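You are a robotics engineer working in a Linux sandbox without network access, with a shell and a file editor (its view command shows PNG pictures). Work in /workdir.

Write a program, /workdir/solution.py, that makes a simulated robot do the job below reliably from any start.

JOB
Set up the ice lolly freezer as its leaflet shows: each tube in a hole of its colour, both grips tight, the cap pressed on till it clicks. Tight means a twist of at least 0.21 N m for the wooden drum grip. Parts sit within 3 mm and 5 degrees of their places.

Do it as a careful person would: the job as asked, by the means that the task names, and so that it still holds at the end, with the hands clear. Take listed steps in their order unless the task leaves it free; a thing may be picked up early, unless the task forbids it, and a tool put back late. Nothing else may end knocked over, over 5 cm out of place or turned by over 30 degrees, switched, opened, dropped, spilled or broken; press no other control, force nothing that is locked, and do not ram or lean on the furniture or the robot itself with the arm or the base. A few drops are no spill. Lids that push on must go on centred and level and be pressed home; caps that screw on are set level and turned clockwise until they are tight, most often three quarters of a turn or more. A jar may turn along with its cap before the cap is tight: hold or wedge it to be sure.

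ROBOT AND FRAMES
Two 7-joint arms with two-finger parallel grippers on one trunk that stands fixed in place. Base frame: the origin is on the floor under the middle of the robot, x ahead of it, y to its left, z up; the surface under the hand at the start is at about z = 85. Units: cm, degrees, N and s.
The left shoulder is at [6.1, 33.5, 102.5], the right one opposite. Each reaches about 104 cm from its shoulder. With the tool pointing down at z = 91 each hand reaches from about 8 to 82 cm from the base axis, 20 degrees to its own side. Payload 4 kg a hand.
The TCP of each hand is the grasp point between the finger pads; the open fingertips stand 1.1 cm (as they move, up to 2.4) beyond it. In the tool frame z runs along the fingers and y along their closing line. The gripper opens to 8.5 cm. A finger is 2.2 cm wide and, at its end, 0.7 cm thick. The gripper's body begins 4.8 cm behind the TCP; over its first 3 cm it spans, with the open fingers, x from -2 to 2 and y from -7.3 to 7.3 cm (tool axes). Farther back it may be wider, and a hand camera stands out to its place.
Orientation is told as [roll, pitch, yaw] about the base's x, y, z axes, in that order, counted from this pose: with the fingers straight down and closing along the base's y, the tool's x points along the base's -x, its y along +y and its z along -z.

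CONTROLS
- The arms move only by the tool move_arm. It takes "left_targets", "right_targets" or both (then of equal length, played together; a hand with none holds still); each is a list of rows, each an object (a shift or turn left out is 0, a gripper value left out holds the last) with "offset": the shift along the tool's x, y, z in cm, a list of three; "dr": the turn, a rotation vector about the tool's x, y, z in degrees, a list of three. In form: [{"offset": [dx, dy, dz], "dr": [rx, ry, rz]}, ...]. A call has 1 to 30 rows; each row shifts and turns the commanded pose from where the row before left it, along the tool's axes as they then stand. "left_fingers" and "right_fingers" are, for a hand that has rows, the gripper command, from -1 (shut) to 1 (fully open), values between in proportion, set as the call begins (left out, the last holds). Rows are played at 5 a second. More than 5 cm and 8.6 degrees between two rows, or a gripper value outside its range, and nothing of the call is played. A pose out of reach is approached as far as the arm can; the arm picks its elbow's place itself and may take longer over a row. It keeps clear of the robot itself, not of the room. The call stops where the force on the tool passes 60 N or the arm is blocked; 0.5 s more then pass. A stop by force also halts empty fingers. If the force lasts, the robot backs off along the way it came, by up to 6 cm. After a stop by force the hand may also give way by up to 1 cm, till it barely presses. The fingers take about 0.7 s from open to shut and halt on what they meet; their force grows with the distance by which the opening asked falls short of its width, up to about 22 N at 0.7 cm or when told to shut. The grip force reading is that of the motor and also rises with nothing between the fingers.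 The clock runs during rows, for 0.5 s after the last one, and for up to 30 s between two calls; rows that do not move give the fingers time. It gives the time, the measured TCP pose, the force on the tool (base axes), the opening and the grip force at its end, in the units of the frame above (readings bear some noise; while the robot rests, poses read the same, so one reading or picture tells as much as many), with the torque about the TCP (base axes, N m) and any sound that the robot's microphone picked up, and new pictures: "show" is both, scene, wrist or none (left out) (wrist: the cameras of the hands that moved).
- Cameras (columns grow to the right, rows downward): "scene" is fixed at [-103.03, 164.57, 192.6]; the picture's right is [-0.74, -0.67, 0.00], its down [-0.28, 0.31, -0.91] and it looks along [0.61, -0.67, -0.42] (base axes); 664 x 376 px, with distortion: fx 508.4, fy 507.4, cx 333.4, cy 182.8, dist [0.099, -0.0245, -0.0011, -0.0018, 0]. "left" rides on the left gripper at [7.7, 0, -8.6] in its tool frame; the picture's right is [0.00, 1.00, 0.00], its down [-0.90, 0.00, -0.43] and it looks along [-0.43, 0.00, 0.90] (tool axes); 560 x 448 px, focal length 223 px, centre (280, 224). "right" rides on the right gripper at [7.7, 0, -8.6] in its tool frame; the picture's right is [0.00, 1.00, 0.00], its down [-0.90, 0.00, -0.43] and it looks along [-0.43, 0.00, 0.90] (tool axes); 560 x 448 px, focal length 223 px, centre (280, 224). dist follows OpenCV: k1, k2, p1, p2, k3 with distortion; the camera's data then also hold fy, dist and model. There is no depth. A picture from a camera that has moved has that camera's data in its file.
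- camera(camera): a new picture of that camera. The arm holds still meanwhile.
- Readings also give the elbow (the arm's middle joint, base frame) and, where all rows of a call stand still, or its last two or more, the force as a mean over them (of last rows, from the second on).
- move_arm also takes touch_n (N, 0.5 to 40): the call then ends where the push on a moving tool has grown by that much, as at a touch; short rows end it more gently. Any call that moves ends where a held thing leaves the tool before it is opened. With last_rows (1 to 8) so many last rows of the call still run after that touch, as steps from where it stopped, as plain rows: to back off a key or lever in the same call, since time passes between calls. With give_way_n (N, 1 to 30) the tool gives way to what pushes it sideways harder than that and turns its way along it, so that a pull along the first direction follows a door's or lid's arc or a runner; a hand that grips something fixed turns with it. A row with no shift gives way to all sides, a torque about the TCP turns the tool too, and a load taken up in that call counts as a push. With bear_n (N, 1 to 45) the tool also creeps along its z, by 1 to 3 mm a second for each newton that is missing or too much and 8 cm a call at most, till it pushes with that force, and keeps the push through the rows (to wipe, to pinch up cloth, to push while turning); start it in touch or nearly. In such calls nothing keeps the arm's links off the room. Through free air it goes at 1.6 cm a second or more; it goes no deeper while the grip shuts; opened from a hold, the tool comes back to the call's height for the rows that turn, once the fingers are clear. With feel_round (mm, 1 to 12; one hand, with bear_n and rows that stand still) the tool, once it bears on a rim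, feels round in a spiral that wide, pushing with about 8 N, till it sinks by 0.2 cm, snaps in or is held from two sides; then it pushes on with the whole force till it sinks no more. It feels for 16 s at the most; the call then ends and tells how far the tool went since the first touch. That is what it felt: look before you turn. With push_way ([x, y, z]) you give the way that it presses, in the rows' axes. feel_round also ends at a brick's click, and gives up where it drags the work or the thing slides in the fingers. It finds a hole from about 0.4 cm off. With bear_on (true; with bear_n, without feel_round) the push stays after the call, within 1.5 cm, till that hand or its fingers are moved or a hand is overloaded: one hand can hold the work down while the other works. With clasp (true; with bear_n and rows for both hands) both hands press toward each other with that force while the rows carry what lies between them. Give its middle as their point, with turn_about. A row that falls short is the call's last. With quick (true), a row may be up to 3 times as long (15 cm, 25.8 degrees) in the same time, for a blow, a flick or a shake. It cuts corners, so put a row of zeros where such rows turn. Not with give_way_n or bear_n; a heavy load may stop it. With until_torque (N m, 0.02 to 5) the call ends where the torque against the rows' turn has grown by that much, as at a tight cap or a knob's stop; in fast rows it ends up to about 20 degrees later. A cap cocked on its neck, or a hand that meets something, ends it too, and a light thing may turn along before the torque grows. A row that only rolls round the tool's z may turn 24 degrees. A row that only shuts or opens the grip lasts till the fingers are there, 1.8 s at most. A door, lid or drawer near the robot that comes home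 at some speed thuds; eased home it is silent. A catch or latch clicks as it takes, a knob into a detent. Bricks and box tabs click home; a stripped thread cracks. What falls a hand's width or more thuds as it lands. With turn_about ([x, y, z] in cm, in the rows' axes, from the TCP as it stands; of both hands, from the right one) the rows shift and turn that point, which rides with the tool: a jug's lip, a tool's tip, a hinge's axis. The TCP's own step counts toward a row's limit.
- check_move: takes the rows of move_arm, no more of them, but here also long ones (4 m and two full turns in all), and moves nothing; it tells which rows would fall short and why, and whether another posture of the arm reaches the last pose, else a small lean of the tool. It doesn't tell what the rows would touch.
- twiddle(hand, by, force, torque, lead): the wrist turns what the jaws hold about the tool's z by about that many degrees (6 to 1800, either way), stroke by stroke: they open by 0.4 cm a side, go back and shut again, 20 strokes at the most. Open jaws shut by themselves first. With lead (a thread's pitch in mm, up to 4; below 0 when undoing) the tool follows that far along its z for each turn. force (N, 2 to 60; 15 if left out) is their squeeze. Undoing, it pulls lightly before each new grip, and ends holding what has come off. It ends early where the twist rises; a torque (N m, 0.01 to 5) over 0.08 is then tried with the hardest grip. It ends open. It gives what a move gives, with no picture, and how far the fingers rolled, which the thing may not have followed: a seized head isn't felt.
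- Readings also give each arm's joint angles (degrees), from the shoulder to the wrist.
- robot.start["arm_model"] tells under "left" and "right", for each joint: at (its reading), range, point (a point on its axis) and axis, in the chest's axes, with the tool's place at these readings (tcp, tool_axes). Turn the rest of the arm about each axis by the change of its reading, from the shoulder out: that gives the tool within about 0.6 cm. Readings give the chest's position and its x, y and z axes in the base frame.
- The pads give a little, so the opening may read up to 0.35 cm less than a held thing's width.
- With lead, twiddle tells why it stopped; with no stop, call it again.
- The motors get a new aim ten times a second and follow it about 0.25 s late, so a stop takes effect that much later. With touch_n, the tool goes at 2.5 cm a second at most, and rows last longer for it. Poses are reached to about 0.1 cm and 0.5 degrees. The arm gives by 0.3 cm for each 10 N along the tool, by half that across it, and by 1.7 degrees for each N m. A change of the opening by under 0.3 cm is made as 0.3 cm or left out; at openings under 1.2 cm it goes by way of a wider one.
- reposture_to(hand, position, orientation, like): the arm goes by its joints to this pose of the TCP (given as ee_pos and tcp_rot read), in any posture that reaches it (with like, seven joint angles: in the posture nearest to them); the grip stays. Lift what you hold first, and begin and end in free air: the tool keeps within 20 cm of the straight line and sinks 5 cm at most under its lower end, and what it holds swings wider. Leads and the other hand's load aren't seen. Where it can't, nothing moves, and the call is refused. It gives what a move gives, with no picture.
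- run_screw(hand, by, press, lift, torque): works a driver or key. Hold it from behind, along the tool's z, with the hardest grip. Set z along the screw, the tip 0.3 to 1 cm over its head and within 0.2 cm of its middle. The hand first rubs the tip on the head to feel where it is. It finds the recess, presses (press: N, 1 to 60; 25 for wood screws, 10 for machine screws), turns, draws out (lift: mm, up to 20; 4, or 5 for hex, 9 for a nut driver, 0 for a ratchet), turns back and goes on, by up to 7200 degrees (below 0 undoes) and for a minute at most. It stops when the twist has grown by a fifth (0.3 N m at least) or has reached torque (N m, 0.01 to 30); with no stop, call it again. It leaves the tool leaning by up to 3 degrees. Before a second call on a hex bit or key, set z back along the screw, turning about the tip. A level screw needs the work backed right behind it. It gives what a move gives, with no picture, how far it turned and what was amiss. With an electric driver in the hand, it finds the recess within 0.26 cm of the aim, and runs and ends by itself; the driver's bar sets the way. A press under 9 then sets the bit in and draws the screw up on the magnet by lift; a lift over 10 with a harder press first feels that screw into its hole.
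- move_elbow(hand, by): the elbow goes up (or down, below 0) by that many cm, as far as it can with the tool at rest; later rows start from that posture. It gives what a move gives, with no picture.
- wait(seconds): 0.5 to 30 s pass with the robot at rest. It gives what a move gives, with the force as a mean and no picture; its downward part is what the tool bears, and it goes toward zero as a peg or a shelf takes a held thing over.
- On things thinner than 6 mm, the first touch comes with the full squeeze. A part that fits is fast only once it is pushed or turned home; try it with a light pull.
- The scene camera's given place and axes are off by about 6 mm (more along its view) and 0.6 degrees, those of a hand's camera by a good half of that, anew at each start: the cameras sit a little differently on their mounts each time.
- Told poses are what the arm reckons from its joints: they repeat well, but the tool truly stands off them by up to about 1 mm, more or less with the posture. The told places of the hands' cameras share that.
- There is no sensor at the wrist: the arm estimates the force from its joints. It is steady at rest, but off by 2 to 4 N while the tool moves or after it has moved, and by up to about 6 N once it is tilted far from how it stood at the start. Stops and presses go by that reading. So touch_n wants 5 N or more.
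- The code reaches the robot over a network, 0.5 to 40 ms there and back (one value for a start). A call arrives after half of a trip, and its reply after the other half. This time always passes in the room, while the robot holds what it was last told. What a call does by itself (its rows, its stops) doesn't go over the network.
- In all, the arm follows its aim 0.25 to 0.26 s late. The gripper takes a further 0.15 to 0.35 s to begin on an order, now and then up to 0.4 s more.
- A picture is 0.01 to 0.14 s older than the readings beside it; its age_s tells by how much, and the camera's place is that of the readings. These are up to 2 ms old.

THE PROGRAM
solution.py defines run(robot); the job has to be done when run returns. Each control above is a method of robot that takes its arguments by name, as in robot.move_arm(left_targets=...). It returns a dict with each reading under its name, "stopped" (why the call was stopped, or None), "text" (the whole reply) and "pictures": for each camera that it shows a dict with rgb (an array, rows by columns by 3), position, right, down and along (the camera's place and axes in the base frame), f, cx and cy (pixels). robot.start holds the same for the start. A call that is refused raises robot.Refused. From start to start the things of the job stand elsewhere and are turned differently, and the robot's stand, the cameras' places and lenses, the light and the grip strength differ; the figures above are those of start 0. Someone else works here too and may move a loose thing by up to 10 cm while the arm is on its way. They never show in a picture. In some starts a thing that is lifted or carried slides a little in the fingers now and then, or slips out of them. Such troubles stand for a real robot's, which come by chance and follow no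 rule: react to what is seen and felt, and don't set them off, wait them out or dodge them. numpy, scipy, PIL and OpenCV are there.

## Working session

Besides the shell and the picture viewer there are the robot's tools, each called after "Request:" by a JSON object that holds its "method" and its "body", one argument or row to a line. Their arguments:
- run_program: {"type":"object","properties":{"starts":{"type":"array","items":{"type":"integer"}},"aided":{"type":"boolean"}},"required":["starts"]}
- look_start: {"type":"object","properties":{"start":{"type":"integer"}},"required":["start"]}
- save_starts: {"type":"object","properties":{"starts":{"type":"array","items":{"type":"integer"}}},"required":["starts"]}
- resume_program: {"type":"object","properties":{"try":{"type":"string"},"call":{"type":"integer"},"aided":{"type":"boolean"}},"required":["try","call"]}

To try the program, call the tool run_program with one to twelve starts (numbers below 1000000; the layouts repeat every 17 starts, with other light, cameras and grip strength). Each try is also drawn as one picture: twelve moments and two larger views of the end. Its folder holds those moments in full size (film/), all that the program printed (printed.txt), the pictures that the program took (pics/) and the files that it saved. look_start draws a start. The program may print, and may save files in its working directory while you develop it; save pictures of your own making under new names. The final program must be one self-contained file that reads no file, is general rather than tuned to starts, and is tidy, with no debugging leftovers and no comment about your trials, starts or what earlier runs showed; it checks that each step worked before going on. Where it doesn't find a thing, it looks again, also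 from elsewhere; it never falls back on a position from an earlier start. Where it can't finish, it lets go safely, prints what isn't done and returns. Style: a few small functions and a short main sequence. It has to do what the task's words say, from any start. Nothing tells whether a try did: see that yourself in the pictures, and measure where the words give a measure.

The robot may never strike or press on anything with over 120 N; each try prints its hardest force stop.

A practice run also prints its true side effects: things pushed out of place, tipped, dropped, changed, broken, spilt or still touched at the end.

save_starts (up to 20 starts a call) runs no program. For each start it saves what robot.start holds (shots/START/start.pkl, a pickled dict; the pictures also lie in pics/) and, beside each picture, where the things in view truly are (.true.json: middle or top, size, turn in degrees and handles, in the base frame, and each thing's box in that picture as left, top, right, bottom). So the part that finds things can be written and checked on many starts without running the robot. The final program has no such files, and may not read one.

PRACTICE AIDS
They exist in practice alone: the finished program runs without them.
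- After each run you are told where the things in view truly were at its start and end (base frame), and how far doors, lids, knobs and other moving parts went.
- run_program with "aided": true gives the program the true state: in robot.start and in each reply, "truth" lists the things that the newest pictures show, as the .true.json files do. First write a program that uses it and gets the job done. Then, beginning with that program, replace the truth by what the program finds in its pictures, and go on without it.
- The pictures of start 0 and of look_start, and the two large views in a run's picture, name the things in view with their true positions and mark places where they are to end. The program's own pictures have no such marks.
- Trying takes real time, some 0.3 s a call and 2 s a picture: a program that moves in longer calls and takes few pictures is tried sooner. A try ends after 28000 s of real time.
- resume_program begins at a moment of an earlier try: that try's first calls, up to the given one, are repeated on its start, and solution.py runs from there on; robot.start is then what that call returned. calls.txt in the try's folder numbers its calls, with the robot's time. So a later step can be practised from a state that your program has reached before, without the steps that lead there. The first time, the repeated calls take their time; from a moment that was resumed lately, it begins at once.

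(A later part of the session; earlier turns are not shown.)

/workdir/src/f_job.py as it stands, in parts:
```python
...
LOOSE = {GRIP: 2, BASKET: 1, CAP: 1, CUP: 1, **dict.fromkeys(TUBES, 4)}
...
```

Request:
{"method": "run_program", "body": {
  "starts": [81,85,100,101,102,103,104,105,106,107],
  "aided": true
}}

```text
start 81: the program ran to its end; ended at 1371 s after 731 calls; force stops 0; side effects: none; picture: runs/024_start81/film.png
truly, at the start (base frame, cm): ice lolly drum middle [39.9, 13.0, 92.9], turned -90.0 degrees; tube plate middle [45.5, 41.0, 86.9], turned -90.0 degrees; red lolly tube middle [40.1, -32.4, 86.3], turned 17.0 degrees; green lolly tube middle [33.0, -7.5, 91.3], turned -90.0 degrees; orange lolly tube middle [38.0, -7.5, 91.3], turned -90.0 degrees; orange lolly tube middle [38.0, -12.5, 91.3], turned -90.0 degrees; green lolly tube middle [33.0, -12.5, 91.3], turned -90.0 degrees; red lolly tube middle [55.0, -21.0, 91.3], turned 46.0 degrees; red lolly tube middle [35.5, -32.5, 86.3], turned -161.0 degrees; green lolly tube middle [33.0, -17.5, 91.3], turned -90.0 degrees; orange lolly tube middle [38.0, -17.5, 91.3], turned -90.0 degrees; orange lolly tube middle [38.0, -22.5, 91.3], turned -90.0 degrees; green lolly tube middle [44.7, -28.2, 90.5], turned -84.0 degrees; red lolly tube middle [28.0, -22.5, 91.3], turned -90.0 degrees; salt basket middle [30.8, 50.4, 89.6], turned -16.0 degrees; yellow stick cup middle [47.8, -20.5, 91.3], turned 10.0 degrees
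truly, at the end (base frame, cm): ice lolly drum middle [39.9, 13.0, 92.9], turned -90.0 degrees; tube plate middle [40.5, 13.0, 99.4], turned -90.0 degrees; red lolly tube middle [38.6, 20.1, 95.6], turned 43.0 degrees; green lolly tube middle [45.5, 7.9, 95.6], turned -118.0 degrees; orange lolly tube middle [47.5, 11.0, 95.6], turned -136.0 degrees; orange lolly tube middle [47.4, 14.9, 95.6], turned -65.0 degrees; green lolly tube middle [45.6, 18.2, 95.6], turned -129.0 degrees; red lolly tube middle [42.4, 6.1, 95.6], turned -12.0 degrees; red lolly tube middle [38.7, 6.0, 95.6], turned 61.0 degrees; green lolly tube middle [35.4, 18.2, 95.6], turned 106.0 degrees; orange lolly tube middle [33.5, 14.9, 95.6], turned 55.0 degrees; orange lolly tube middle [33.4, 11.2, 95.6], turned -118.0 degrees; green lolly tube middle [35.4, 7.8, 95.6], turned 102.0 degrees; red lolly tube middle [42.3, 20.0, 95.6], turned 6.0 degrees; salt basket middle [40.4, 13.2, 98.4], turned 103.0 degrees; yellow stick cup middle [31.6, 4.2, 95.7], turned -76.0 degrees
                                                                                                                                                                                                                                                                                                                                                                                                                                                                                                                                                                                                                                                                                                                                                                                                                                                                                                                                                                                                                                                                                                                                                                                                                                                                                                                                                                                    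                                                                                                                                                                                                                                                                                                                                                                                                                                                                                                                                                                                                                                                                                                                                                                                                                                                                                                                                                                                                                                                                                                                                                                                                    
END 1371.2

start 85: the program ran to its end; ended at 1648 s after 880 calls; force stops 0; side effects: none; picture: runs/024_start85/film.png
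truly, at the start (base frame, cm): ice lolly drum middle [34.9, 18.0, 92.9], turned -90.0 degrees; tube plate middle [40.5, 46.0, 86.9], turned -90.0 degrees; red lolly tube middle [23.0, -2.5, 91.3], turned -90.0 degrees; green lolly tube middle [28.0, -2.5, 91.3], turned -90.0 degrees; orange lolly tube middle [33.0, -2.5, 91.3], turned -90.0 degrees; orange lolly tube middle [45.0, -13.3, 91.3], turned -94.0 degrees; green lolly tube middle [25.9, -23.2, 90.5], turned -41.0 degrees; red lolly tube middle [38.0, -4.2, 91.3], turned -137.0 degrees; red lolly tube middle [42.0, -20.3, 91.3], turned -124.0 degrees; green lolly tube middle [23.0, -12.5, 91.3], turned 73.0 degrees; orange lolly tube middle [33.0, -12.5, 91.3], turned -90.0 degrees; orange lolly tube middle [35.2, -27.5, 86.3], turned 179.0 degrees; green lolly tube middle [28.0, -17.5, 91.3], turned -90.0 degrees; red lolly tube middle [23.0, -17.5, 91.3], turned -90.0 degrees; salt basket middle [24.7, 55.9, 89.6], turned -176.0 degrees; yellow stick cup middle [49.2, -18.9, 91.3], turned 37.0 degrees
truly, at the end (base frame, cm): ice lolly drum middle [34.9, 18.0, 92.9], turned -90.0 degrees; tube plate middle [35.5, 18.1, 99.4], turned 90.0 degrees; red lolly tube middle [37.5, 11.2, 95.6], turned 172.0 degrees; green lolly tube middle [40.6, 13.0, 95.6], turned -81.0 degrees; orange lolly tube middle [42.5, 16.2, 95.6], turned -92.0 degrees; orange lolly tube middle [28.5, 20.1, 95.6], turned 1.0 degrees; green lolly tube middle [30.5, 12.9, 95.6], turned 49.0 degrees; red lolly tube middle [37.5, 25.1, 95.6], turned 137.0 degrees; red lolly tube middle [33.7, 25.1, 95.6], turned -50.0 degrees; green lolly tube middle [40.7, 23.3, 95.6], turned -120.0 degrees; orange lolly tube middle [42.5, 20.1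, 95.6], turned -170.0 degrees; orange lolly tube middle [28.5, 16.1, 95.6], turned -104.0 degrees; green lolly tube middle [30.5, 23.2, 95.6], turned 59.0 degrees; red lolly tube middle [33.7, 11.1, 95.6], turned -39.0 degrees; salt basket middle [35.6, 18.1, 98.4], turned -77.0 degrees; yellow stick cup middle [26.7, 9.1, 95.7], turned -60.0 degrees
                                                                                                                                                                                                                                                                                                                                                                                                                                                                                                                                                                                                                                                                                                                                                                                                                                                                                                                                                                                                                                                                                                                                                                                                                                                                                                                                                                                                                                                                                                                                                                                                                                                                                                                                                                                                                                                                                                                                                                                                                                                                                                                              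                                                                                                                                                                                                                                                                                                                                                                                                                                                          
END 1648.1

start 100: the program ran to its end; ended at 4469 s after 2084 calls; force stops 0; side effects: lolly tube green0 on the floor; picture: runs/024_start100/film.png
truly, at the start (base frame, cm): ice lolly drum middle [44.9, 23.0, 92.9], turned -90.0 degrees; tube plate middle [50.5, 51.0, 86.9], turned -90.0 degrees; red lolly tube middle [48.6, 4.0, 91.3], turned -80.0 degrees; green lolly tube middle [38.0, 2.5, 91.3], turned -90.0 degrees; orange lolly tube middle [43.0, 2.5, 91.3], turned -90.0 degrees; orange lolly tube middle [43.0, -2.5, 91.3], turned -90.0 degrees; green lolly tube middle [38.0, -2.5, 91.3], turned -90.0 degrees; red lolly tube middle [50.4, -7.9, 91.3], turned -52.0 degrees; red lolly tube middle [43.9, -18.2, 90.5], turned -37.0 degrees; green lolly tube middle [38.0, -7.5, 91.3], turned -90.0 degrees; orange lolly tube middle [57.0, -14.3, 91.3], turned 138.0 degrees; orange lolly tube middle [43.0, -12.5, 91.3], turned -90.0 degrees; green lolly tube middle [38.0, -12.5, 91.3], turned -90.0 degrees; red lolly tube middle [37.2, -18.3, 90.5], turned 90.0 degrees; salt basket middle [33.7, 55.0, 89.6], turned -90.0 degrees; yellow stick cup middle [49.3, -15.3, 91.3], turned 91.0 degrees
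truly, at the end (base frame, cm): ice lolly drum middle [44.9, 23.0, 92.9], turned -90.0 degrees; tube plate middle [45.6, 23.1, 99.4], turned 90.0 degrees; red lolly tube middle [47.8, 1.4, 87.1], turned 2.0 degrees; orange lolly tube middle [52.7, 24.9, 95.6], turned -104.0 degrees; orange lolly tube middle [52.6, 21.1, 95.6], turned 29.0 degrees; green lolly tube middle [40.6, 28.3, 95.6], turned -70.0 degrees; red lolly tube middle [47.5, 16.2, 95.6], turned -129.0 degrees; red lolly tube middle [43.7, 30.1, 95.6], turned 18.0 degrees; green lolly tube middle [50.7, 17.9, 95.6], turned 149.0 degrees; orange lolly tube middle [38.6, 21.1, 95.6], turned -112.0 degrees; orange lolly tube middle [38.6, 25.0, 95.6], turned 15.0 degrees; green lolly tube middle [50.9, 28.3, 95.6], turned 66.0 degrees; red lolly tube middle [47.5, 30.0, 95.6], turned -95.0 degrees; salt basket middle [45.6, 23.1, 98.4], turned -58.0 degrees; yellow stick cup middle [36.8, 14.0, 95.7], turned -72.0 degrees; wooden drum grip middle [45.6, 10.0, 102.5], turned 87.0 degrees
                                                                                                                                                                                                                                                                                                                                                                                                                                                                                                                                                                                                                                                                                                                                                                                                                                                                                                                                                                                                                                                                                                                                                                                                                                                                                                                                                                                   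                                                                                                                                                                                                                                                                                                                                                                                                                                                                                                                                                                                                                                                                                                                                                                                                                                                                                                                                                                                                                                                                                                                                                                                                     
END 4469.2

start 101: the program ran to its end; ended at 3399 s after 1700 calls; force stops 0; side effects: none; picture: runs/024_start101/film.png
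truly, at the start (base frame, cm): ice lolly drum middle [34.9, 28.0, 92.9], turned -90.0 degrees; tube plate middle [40.3, 59.5, 86.9], turned -86.0 degrees; red lolly tube middle [21.7, -13.2, 90.5], turned 140.0 degrees; green lolly tube middle [28.0, 7.5, 91.3], turned -90.0 degrees; orange lolly tube middle [33.0, 7.5, 91.3], turned -90.0 degrees; orange lolly tube middle [33.0, 2.5, 91.3], turned -90.0 degrees; green lolly tube middle [28.0, 2.5, 91.3], turned -90.0 degrees; red lolly tube middle [47.2, -9.1, 91.3], turned 139.0 degrees; red lolly tube middle [38.4, 6.4, 91.3], turned 35.0 degrees; green lolly tube middle [28.0, -2.5, 91.3], turned -90.0 degrees; orange lolly tube middle [50.0, -2.1, 91.3], turned 38.0 degrees; orange lolly tube middle [33.0, -7.5, 91.3], turned -90.0 degrees; green lolly tube middle [38.9, -0.9, 91.3], turned 152.0 degrees; red lolly tube middle [23.0, -7.5, 91.3], turned -90.0 degrees; salt basket middle [24.8, 64.2, 89.6], turned -78.0 degrees; yellow stick cup middle [40.8, -11.6, 91.3], turned -51.0 degrees
truly, at the end (base frame, cm): ice lolly drum middle [34.9, 28.0, 92.9], turned -90.0 degrees; tube plate middle [35.5, 28.0, 99.4], turned -90.0 degrees; red lolly tube middle [37.3, 21.0, 95.6], turned 70.0 degrees; orange lolly tube middle [42.4, 26.0, 95.6], turned -146.0 degrees; orange lolly tube middle [42.5, 30.0, 95.6], turned 176.0 degrees; green lolly tube middle [30.4, 33.1, 95.6], turned 76.0 degrees; red lolly tube middle [37.4, 34.9, 95.6], turned -160.0 degrees; red lolly tube middle [33.7, 20.9, 95.6], turned -163.0 degrees; green lolly tube middle [40.6, 22.8, 95.6], turned -158.0 degrees; orange lolly tube middle [28.6, 30.0, 95.6], turned -132.0 degrees; orange lolly tube middle [28.5, 26.1, 95.6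], turned -52.0 degrees; green lolly tube middle [30.5, 22.9, 95.6], turned 28.0 degrees; red lolly tube middle [33.7, 35.0, 95.6], turned 87.0 degrees; salt basket middle [35.5, 28.0, 98.4], turned 161.0 degrees; yellow stick cup middle [26.6, 19.1, 95.7], turned -29.0 degrees; wooden drum grip middle [38.9, 2.3, 87.2], turned -81.0 degrees
                                                                                                                                                                                                                                                                                                                                                                                                                                                                                                                                                                                                                                                                                                                                                                                                                                                                                                                                                                                                                                                                                                                                                                                                                                                                                                                                                                                                                                                                                                                                                                                                                                                                                                                                                                                                                                                                                                                                                                                                                                                                                                                                        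                                                                                                                                                                                                                                                                                                                                                                                                                                                
END 3398.9

start 102: the program ran to its end; ended at 3062 s after 1470 calls; force stops 0; side effects: none; picture: runs/024_start102/film.png
truly, at the start (base frame, cm): ice lolly drum middle [34.9, 18.0, 92.9], turned -90.0 degrees; tube plate middle [40.5, 46.0, 86.9], turned -90.0 degrees; red lolly tube middle [23.0, -2.5, 91.3], turned -90.0 degrees; green lolly tube middle [28.0, -2.5, 91.3], turned -90.0 degrees; orange lolly tube middle [33.0, -2.5, 91.3], turned -90.0 degrees; orange lolly tube middle [45.0, -13.3, 91.3], turned -94.0 degrees; green lolly tube middle [25.9, -23.2, 90.5], turned -41.0 degrees; red lolly tube middle [38.0, -4.2, 91.3], turned -137.0 degrees; red lolly tube middle [42.0, -20.3, 91.3], turned -124.0 degrees; green lolly tube middle [23.0, -12.5, 91.3], turned 73.0 degrees; orange lolly tube middle [33.0, -12.5, 91.3], turned -90.0 degrees; orange lolly tube middle [35.2, -27.5, 86.3], turned 179.0 degrees; green lolly tube middle [28.0, -17.5, 91.3], turned -90.0 degrees; red lolly tube middle [23.0, -17.5, 91.3], turned -90.0 degrees; salt basket middle [24.7, 55.9, 89.6], turned -176.0 degrees; yellow stick cup middle [49.2, -18.9, 91.3], turned 37.0 degrees
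truly, at the end (base frame, cm): ice lolly drum middle [34.9, 18.0, 92.9], turned -90.0 degrees; tube plate middle [35.5, 18.0, 99.4], turned 90.0 degrees; red lolly tube middle [33.4, 25.0, 95.6], turned 24.0 degrees; green lolly tube middle [40.7, 12.7, 95.6], turned -64.0 degrees; orange lolly tube middle [39.3, 6.5, 91.3], turned -106.0 degrees; orange lolly tube middle [42.5, 19.8, 95.6], turned -118.0 degrees; green lolly tube middle [30.4, 12.8, 95.6], turned 36.0 degrees; red lolly tube middle [37.3, 24.9, 95.6], turned 155.0 degrees; red lolly tube middle [37.4, 10.9, 95.6], turned 175.0 degrees; green lolly tube middle [40.7, 23.1, 95.6], turned -125.0 degrees; orange lolly tube middle [42.4, 16.0, 95.6], turned -34.0 degrees; orange lolly tube middle [28.5, 19.8, 95.6], turned -165.0 degrees; red lolly tube middle [33.6, 10.8, 95.6], turned -31.0 degrees; salt basket middle [35.4, 17.8, 98.4], turned -17.0 degrees; yellow stick cup middle [26.6, 9.3, 95.7], turned 90.0 degrees; wooden drum grip middle [35.5, 5.0, 102.5], turned 3.0 degrees
                                                                                                                                                                                                                                                                                                                                                                                                                                                                                                                                                                                                                                                                                                                                                                                                                                                                                                                                                                                                                                                                                                                                                                                                                                                                                                                                                                                  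                                                                                                                                                                                                                                                                                                                                                                                                                                                                                                                                                                                                                                                                                                                                                                                                                                                                                                                                                                                                                                                                                                                                                                                                      
END 3062.2

start 103: the program ran to its end; ended at 4458 s after 2095 calls; force stops 0; side effects: none; picture: runs/024_start103/film.png
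truly, at the start (base frame, cm): ice lolly drum middle [38.3, 20.5, 92.9], turned 14.0 degrees; tube plate middle [40.3, 50.5, 86.9], turned -89.0 degrees; red lolly tube middle [23.4, 1.8, 91.3], turned -89.0 degrees; green lolly tube middle [28.4, 1.9, 91.3], turned -89.0 degrees; orange lolly tube middle [33.4, 2.0, 91.3], turned -89.0 degrees; orange lolly tube middle [33.5, -3.0, 91.3], turned -89.0 degrees; green lolly tube middle [28.5, -3.1, 91.3], turned -89.0 degrees; red lolly tube middle [49.5, -10.4, 91.3], turned 75.0 degrees; red lolly tube middle [23.6, -8.2, 91.3], turned -89.0 degrees; green lolly tube middle [28.6, -8.1, 91.3], turned -89.0 degrees; orange lolly tube middle [26.9, -23.1, 86.3], turned -10.0 degrees; orange lolly tube middle [33.6, -13.0, 91.3], turned -89.0 degrees; green lolly tube middle [49.6, -15.7, 91.3], turned 168.0 degrees; red lolly tube middle [23.6, -13.2, 91.3], turned -89.0 degrees; yellow stick cup middle [41.6, -12.4, 91.3], turned -89.0 degrees; wooden drum grip middle [40.9, 1.6, 89.7], turned 91.0 degrees
truly, at the end (base frame, cm): ice lolly drum middle [38.3, 20.5, 92.9], turned 14.0 degrees; tube plate middle [38.0, 21.0, 99.4], turned -165.0 degrees; red lolly tube middle [28.7, 14.1, 87.1], turned 19.0 degrees; green lolly tube middle [31.8, 24.6, 95.6], turned 36.0 degrees; orange lolly tube middle [34.5, 27.3, 95.6], turned -152.0 degrees; orange lolly tube middle [38.0, 13.8, 95.6], turned 81.0 degrees; green lolly tube middle [41.8, 27.2, 95.6], turned -29.0 degrees; red lolly tube middle [44.4, 24.5, 95.6], turned 92.0 degrees; red lolly tube middle [45.2, 20.8, 95.6], turned -65.0 degrees; green lolly tube middle [44.1, 17.2, 95.6], turned 163.0 degrees; orange lolly tube middle [38.2, 28.3, 95.6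], turned -134.0 degrees; orange lolly tube middle [41.7, 14.7, 95.6], turned 142.0 degrees; green lolly tube middle [34.2, 14.7, 95.6], turned 155.0 degrees; red lolly tube middle [31.8, 17.5, 95.6], turned 16.0 degrees; salt basket middle [27.9, 93.2, 87.3], turned -19.0 degrees; yellow stick cup middle [16.2, -37.4, 86.9], turned -153.0 degrees
                                                                                                                                                                                                                                                                                                                                                                                                                                                                                                                                                                                                                                                                                                                                                                                                                                                                                                                                                                                                                                                                                                                                                                                                                                                                                                                                                                                                                                                                                                                                                                                                                                                                                                                                                                                                                                                                                                                                                                                                                                                                                                                                  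                                                                                                                                                                                                                                                                                                                                                                                                                                                      
END 4458.0

start 104: the program ran to its end; ended at 3563 s after 1820 calls; force stops 0; side effects: none; picture: runs/024_start104/film.png
truly, at the start (base frame, cm): ice lolly drum middle [34.9, 13.0, 92.9], turned -90.0 degrees; tube plate middle [41.8, 47.0, 86.9], turned 96.0 degrees; red lolly tube middle [23.0, -7.5, 91.3], turned -90.0 degrees; green lolly tube middle [28.0, -7.5, 91.3], turned -90.0 degrees; orange lolly tube middle [38.7, -7.7, 91.3], turned 58.0 degrees; orange lolly tube middle [37.0, -16.6, 91.3], turned 127.0 degrees; green lolly tube middle [16.8, -30.6, 86.1], turned -57.0 degrees; red lolly tube middle [23.0, -12.5, 91.3], turned -90.0 degrees; red lolly tube middle [23.0, -17.5, 91.3], turned -90.0 degrees; green lolly tube middle [28.0, -17.5, 91.3], turned -90.0 degrees; orange lolly tube middle [50.9, -18.7, 91.3], turned -90.0 degrees; orange lolly tube middle [37.2, -23.4, 91.3], turned -110.0 degrees; green lolly tube middle [28.9, -32.3, 86.3], turned 157.0 degrees; red lolly tube middle [23.0, -22.5, 91.3], turned -90.0 degrees; salt basket middle [23.7, 45.0, 89.6], turned -90.0 degrees; yellow stick cup middle [43.9, -24.2, 91.3], turned -9.0 degrees
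truly, at the end (base frame, cm): ice lolly drum middle [34.9, 13.0, 92.9], turned -90.0 degrees; tube plate middle [35.6, 13.0, 99.4], turned -90.0 degrees; red lolly tube middle [37.6, 6.1, 95.6], turned 170.0 degrees; green lolly tube middle [40.8, 7.8, 95.6], turned -59.0 degrees; orange lolly tube middle [42.6, 11.2, 95.6], turned 28.0 degrees; orange lolly tube middle [42.7, 14.8, 95.6], turned 143.0 degrees; green lolly tube middle [30.5, 7.9, 95.6], turned 74.0 degrees; red lolly tube middle [33.8, 6.0, 95.6], turned 110.0 degrees; red lolly tube middle [33.8, 20.1, 95.6], turned 73.0 degrees; green lolly tube middle [40.9, 18.1, 95.6], turned 25.0 degrees; orange lolly tube middle [28.6, 11.2, 95.6], turned 51.0 degrees; orange lolly tube middle [28.6, 15.0, 95.6], turned 150.0 degrees; green lolly tube middle [30.5, 18.2, 95.6], turned 135.0 degrees; red lolly tube middle [37.6, 20.0, 95.6], turned -102.0 degrees; salt basket middle [35.7, 13.0, 98.4], turned -16.0 degrees; yellow stick cup middle [26.7, 4.2, 95.7], turned -145.0 degrees
                                                                                                                                                                                                                                                                                                                                                                                                                                                                                                                                                                                                                                                                                                                                                                                                                                                                                                                                                                                                                                                                                                                                                                                                                                                                                                                                                                                      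                                                                                                                                                                                                                                                                                                                                                                                                                                                                                                                                                                                                                                                                                                                                                                                                                                                                                                                                                                                                                                                                                                                                                                                                  
END 3563.2

start 105: the program ran to its end; ended at 4777 s after 2217 calls; force stops 0; side effects: lolly tube green0 is still touched; lolly sticks is still touched; picture: runs/024_start105/film.png
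truly, at the start (base frame, cm): ice lolly drum middle [41.0, 22.1, 92.9], turned -90.0 degrees; tube plate middle [49.6, 57.0, 86.9], turned -1.0 degrees; red lolly tube middle [29.0, 1.7, 91.3], turned -90.0 degrees; green lolly tube middle [34.0, 1.7, 91.3], turned -90.0 degrees; orange lolly tube middle [39.0, 1.6, 91.3], turned -90.0 degrees; orange lolly tube middle [39.0, -3.4, 91.3], turned -90.0 degrees; green lolly tube middle [34.0, -3.3, 91.3], turned -90.0 degrees; red lolly tube middle [29.0, -3.3, 91.3], turned -90.0 degrees; red lolly tube middle [29.0, -8.3, 91.3], turned -90.0 degrees; green lolly tube middle [34.0, -8.3, 91.3], turned -90.0 degrees; orange lolly tube middle [53.0, -8.3, 91.3], turned 16.0 degrees; orange lolly tube middle [50.8, -13.9, 91.3], turned -82.0 degrees; green lolly tube middle [34.0, -13.3, 91.3], turned -90.0 degrees; red lolly tube middle [29.0, -13.3, 91.3], turned -90.0 degrees; salt basket middle [33.4, 66.2, 87.3], turned -25.0 degrees; yellow stick cup middle [56.2, -14.2, 91.3], turned -80.0 degrees
truly, at the end (base frame, cm): ice lolly drum middle [41.0, 22.1, 92.9], turned -90.0 degrees; tube plate middle [41.6, 22.1, 99.4], turned -90.0 degrees; red lolly tube middle [25.2, 32.0, 86.9], turned -139.0 degrees; green lolly tube middle [13.6, 19.5, 75.3], turned 25.0 degrees; orange lolly tube middle [37.4, 3.4, 93.8], turned -74.0 degrees; orange lolly tube middle [48.5, 20.2, 95.6], turned -117.0 degrees; green lolly tube middle [46.8, 27.2, 95.6], turned 71.0 degrees; red lolly tube middle [43.5, 15.0, 95.6], turned 139.0 degrees; red lolly tube middle [43.4, 29.1, 95.6], turned -44.0 degrees; green lolly tube middle [36.5, 27.3, 95.6], turned 100.0 degrees; orange lolly tube middle [34.6, 24.0, 95.6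], turned 120.0 degrees; orange lolly tube middle [34.4, 20.3, 95.6], turned 28.0 degrees; green lolly tube middle [46.7, 16.9, 95.6], turned 169.0 degrees; red lolly tube middle [39.8, 29.1, 95.6], turned -80.0 degrees; salt basket middle [41.7, 22.3, 98.4], turned 91.0 degrees; yellow stick cup middle [9.4, 12.5, 75.8], turned 85.0 degrees
                                                                                                                                                                                                                                                                                                                                                                                                                                                                                                                                                                                                                                                                                                                                                                                                                                                                                                                                                                                                                                                                                                                                                                                                                                                                                                                                                                                                                                                                                                                                                                                                                                                                                                                                                                                                                                                                                                                                                                                                                                                                                                                                        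                                                                                                                                                                                                                                                                                                                                                                                                                                                
END 4777.4

start 106: the program ran to its end; ended at 2391 s after 1214 calls; force stops 0; side effects: none; picture: runs/024_start106/film.png
truly, at the start (base frame, cm): ice lolly drum middle [34.9, 18.0, 92.9], turned -90.0 degrees; tube plate middle [40.5, 46.0, 86.9], turned -90.0 degrees; red lolly tube middle [38.4, -20.1, 91.3], turned -170.0 degrees; green lolly tube middle [28.0, -2.5, 91.3], turned -90.0 degrees; orange lolly tube middle [33.0, -2.5, 91.3], turned -90.0 degrees; orange lolly tube middle [33.0, -7.5, 91.3], turned -90.0 degrees; green lolly tube middle [39.3, -7.6, 91.3], turned 81.0 degrees; red lolly tube middle [23.0, -7.5, 91.3], turned -90.0 degrees; red lolly tube middle [23.0, -12.5, 91.3], turned -90.0 degrees; green lolly tube middle [28.0, -12.5, 91.3], turned -90.0 degrees; orange lolly tube middle [33.0, -12.5, 91.3], turned -90.0 degrees; orange lolly tube middle [48.6, -18.1, 91.3], turned 12.0 degrees; green lolly tube middle [30.7, -26.6, 86.3], turned -137.0 degrees; red lolly tube middle [23.0, -17.5, 91.3], turned -90.0 degrees; salt basket middle [23.7, 50.0, 89.6], turned -90.0 degrees; yellow stick cup middle [38.9, -13.9, 91.3], turned -41.0 degrees
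truly, at the end (base frame, cm): ice lolly drum middle [34.9, 18.0, 92.9], turned -90.0 degrees; tube plate middle [35.5, 18.1, 99.4], turned 90.0 degrees; red lolly tube middle [37.5, 11.2, 95.6], turned 167.0 degrees; green lolly tube middle [40.7, 13.1, 95.6], turned -64.0 degrees; orange lolly tube middle [42.5, 16.1, 95.6], turned -139.0 degrees; orange lolly tube middle [42.5, 19.9, 95.6], turned 105.0 degrees; green lolly tube middle [30.5, 23.2, 95.6], turned -134.0 degrees; red lolly tube middle [33.5, 25.1, 95.6], turned -19.0 degrees; red lolly tube middle [33.8, 11.1, 95.6], turned -76.0 degrees; green lolly tube middle [40.8, 23.2, 95.6], turned 81.0 degrees; orange lolly tube middle [28.4, 19.9, 95.6], turned 128.0 degrees; orange lolly tube middle [28.5, 16.1, 95.6], turned 44.0 degrees; green lolly tube middle [30.5, 12.9, 95.6], turned 166.0 degrees; red lolly tube middle [37.4, 25.0, 95.6], turned -91.0 degrees; salt basket middle [35.7, 18.1, 98.4], turned -90.0 degrees; yellow stick cup middle [26.6, 9.3, 95.7], turned -150.0 degrees
                                                                                                                                                                                                                                                                                                                                                                                                                                                                                                                                                                                                                                                                                                                                                                                                                                                                                                                                                                                                                                                                                                                                                                                                                                                                                                                                                                               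                                                                                                                                                                                                                                                                                                                                                                                                                                                                                                                                                                                                                                                                                                                                                                                                                                                                                                                                                                                                                                                                                                                                                                                                         
END 2391.1

start 107: the program ran to its end; ended at 4516 s after 2081 calls; force stops 0; side effects: lolly tube orange0 is still touched; picture: runs/024_start107/film.png
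truly, at the start (base frame, cm): ice lolly drum middle [34.9, 18.0, 92.9], turned -90.0 degrees; tube plate middle [40.5, 46.0, 86.9], turned -90.0 degrees; red lolly tube middle [37.9, -2.8, 91.3], turned -22.0 degrees; green lolly tube middle [28.0, -2.5, 91.3], turned -90.0 degrees; orange lolly tube middle [48.1, -16.4, 91.3], turned 86.0 degrees; orange lolly tube middle [33.0, -7.5, 91.3], turned -90.0 degrees; green lolly tube middle [28.0, -7.5, 91.3], turned -90.0 degrees; red lolly tube middle [23.0, -7.5, 91.3], turned -90.0 degrees; red lolly tube middle [23.0, -12.5, 91.3], turned -90.0 degrees; green lolly tube middle [28.0, -12.5, 91.3], turned -90.0 degrees; orange lolly tube middle [33.0, -12.5, 91.3], turned -90.0 degrees; orange lolly tube middle [35.9, -21.4, 91.3], turned 68.0 degrees; green lolly tube middle [24.3, -23.2, 90.5], turned 54.0 degrees; red lolly tube middle [30.1, -21.2, 91.3], turned 35.0 degrees; salt basket middle [23.7, 50.0, 89.6], turned -90.0 degrees; yellow stick cup middle [41.8, -20.0, 91.3], turned 25.0 degrees
truly, at the end (base frame, cm): ice lolly drum middle [34.9, 18.0, 92.9], turned -90.0 degrees; tube plate middle [35.5, 18.0, 99.4], turned 90.0 degrees; red lolly tube middle [38.0, 4.8, 91.1], turned 64.0 degrees; green lolly tube middle [40.6, 12.7, 95.6], turned -161.0 degrees; orange lolly tube middle [-1.7, -9.8, 75.3], turned -98.0 degrees; orange lolly tube middle [42.4, 16.0, 95.6], turned -121.0 degrees; green lolly tube middle [30.3, 23.2, 95.6], turned 79.0 degrees; red lolly tube middle [33.5, 25.1, 95.6], turned -68.0 degrees; red lolly tube middle [37.4, 24.9, 95.6], turned -46.0 degrees; green lolly tube middle [30.3, 12.9, 95.6], turned 95.0 degrees; orange lolly tube middle [42.6, 19.9, 95.6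], turned -178.0 degrees; orange lolly tube middle [28.5, 20.0, 95.6], turned 161.0 degrees; green lolly tube middle [40.7, 23.1, 95.6], turned -179.0 degrees; red lolly tube middle [37.4, 10.9, 95.6], turned -26.0 degrees; salt basket middle [44.8, 30.3, 88.1], turned -135.0 degrees; yellow stick cup middle [26.5, 9.0, 95.7], turned -165.0 degrees
                                                                                                                                                                                                                                                                                                                                                                                                                                                                                                                                                                                                                                                                                                                                                                                                                                                                                                                                                                                                                                                                                                                                                                                                                                                                                                                                                                                                                                                                                                                                                                                                                                                                                                                                                                                                                                                                                                                                                                                                                                                                                                                                 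                                                                                                                                                                                                                                                                                                                                                                                                                                                       
END 4515.9
```

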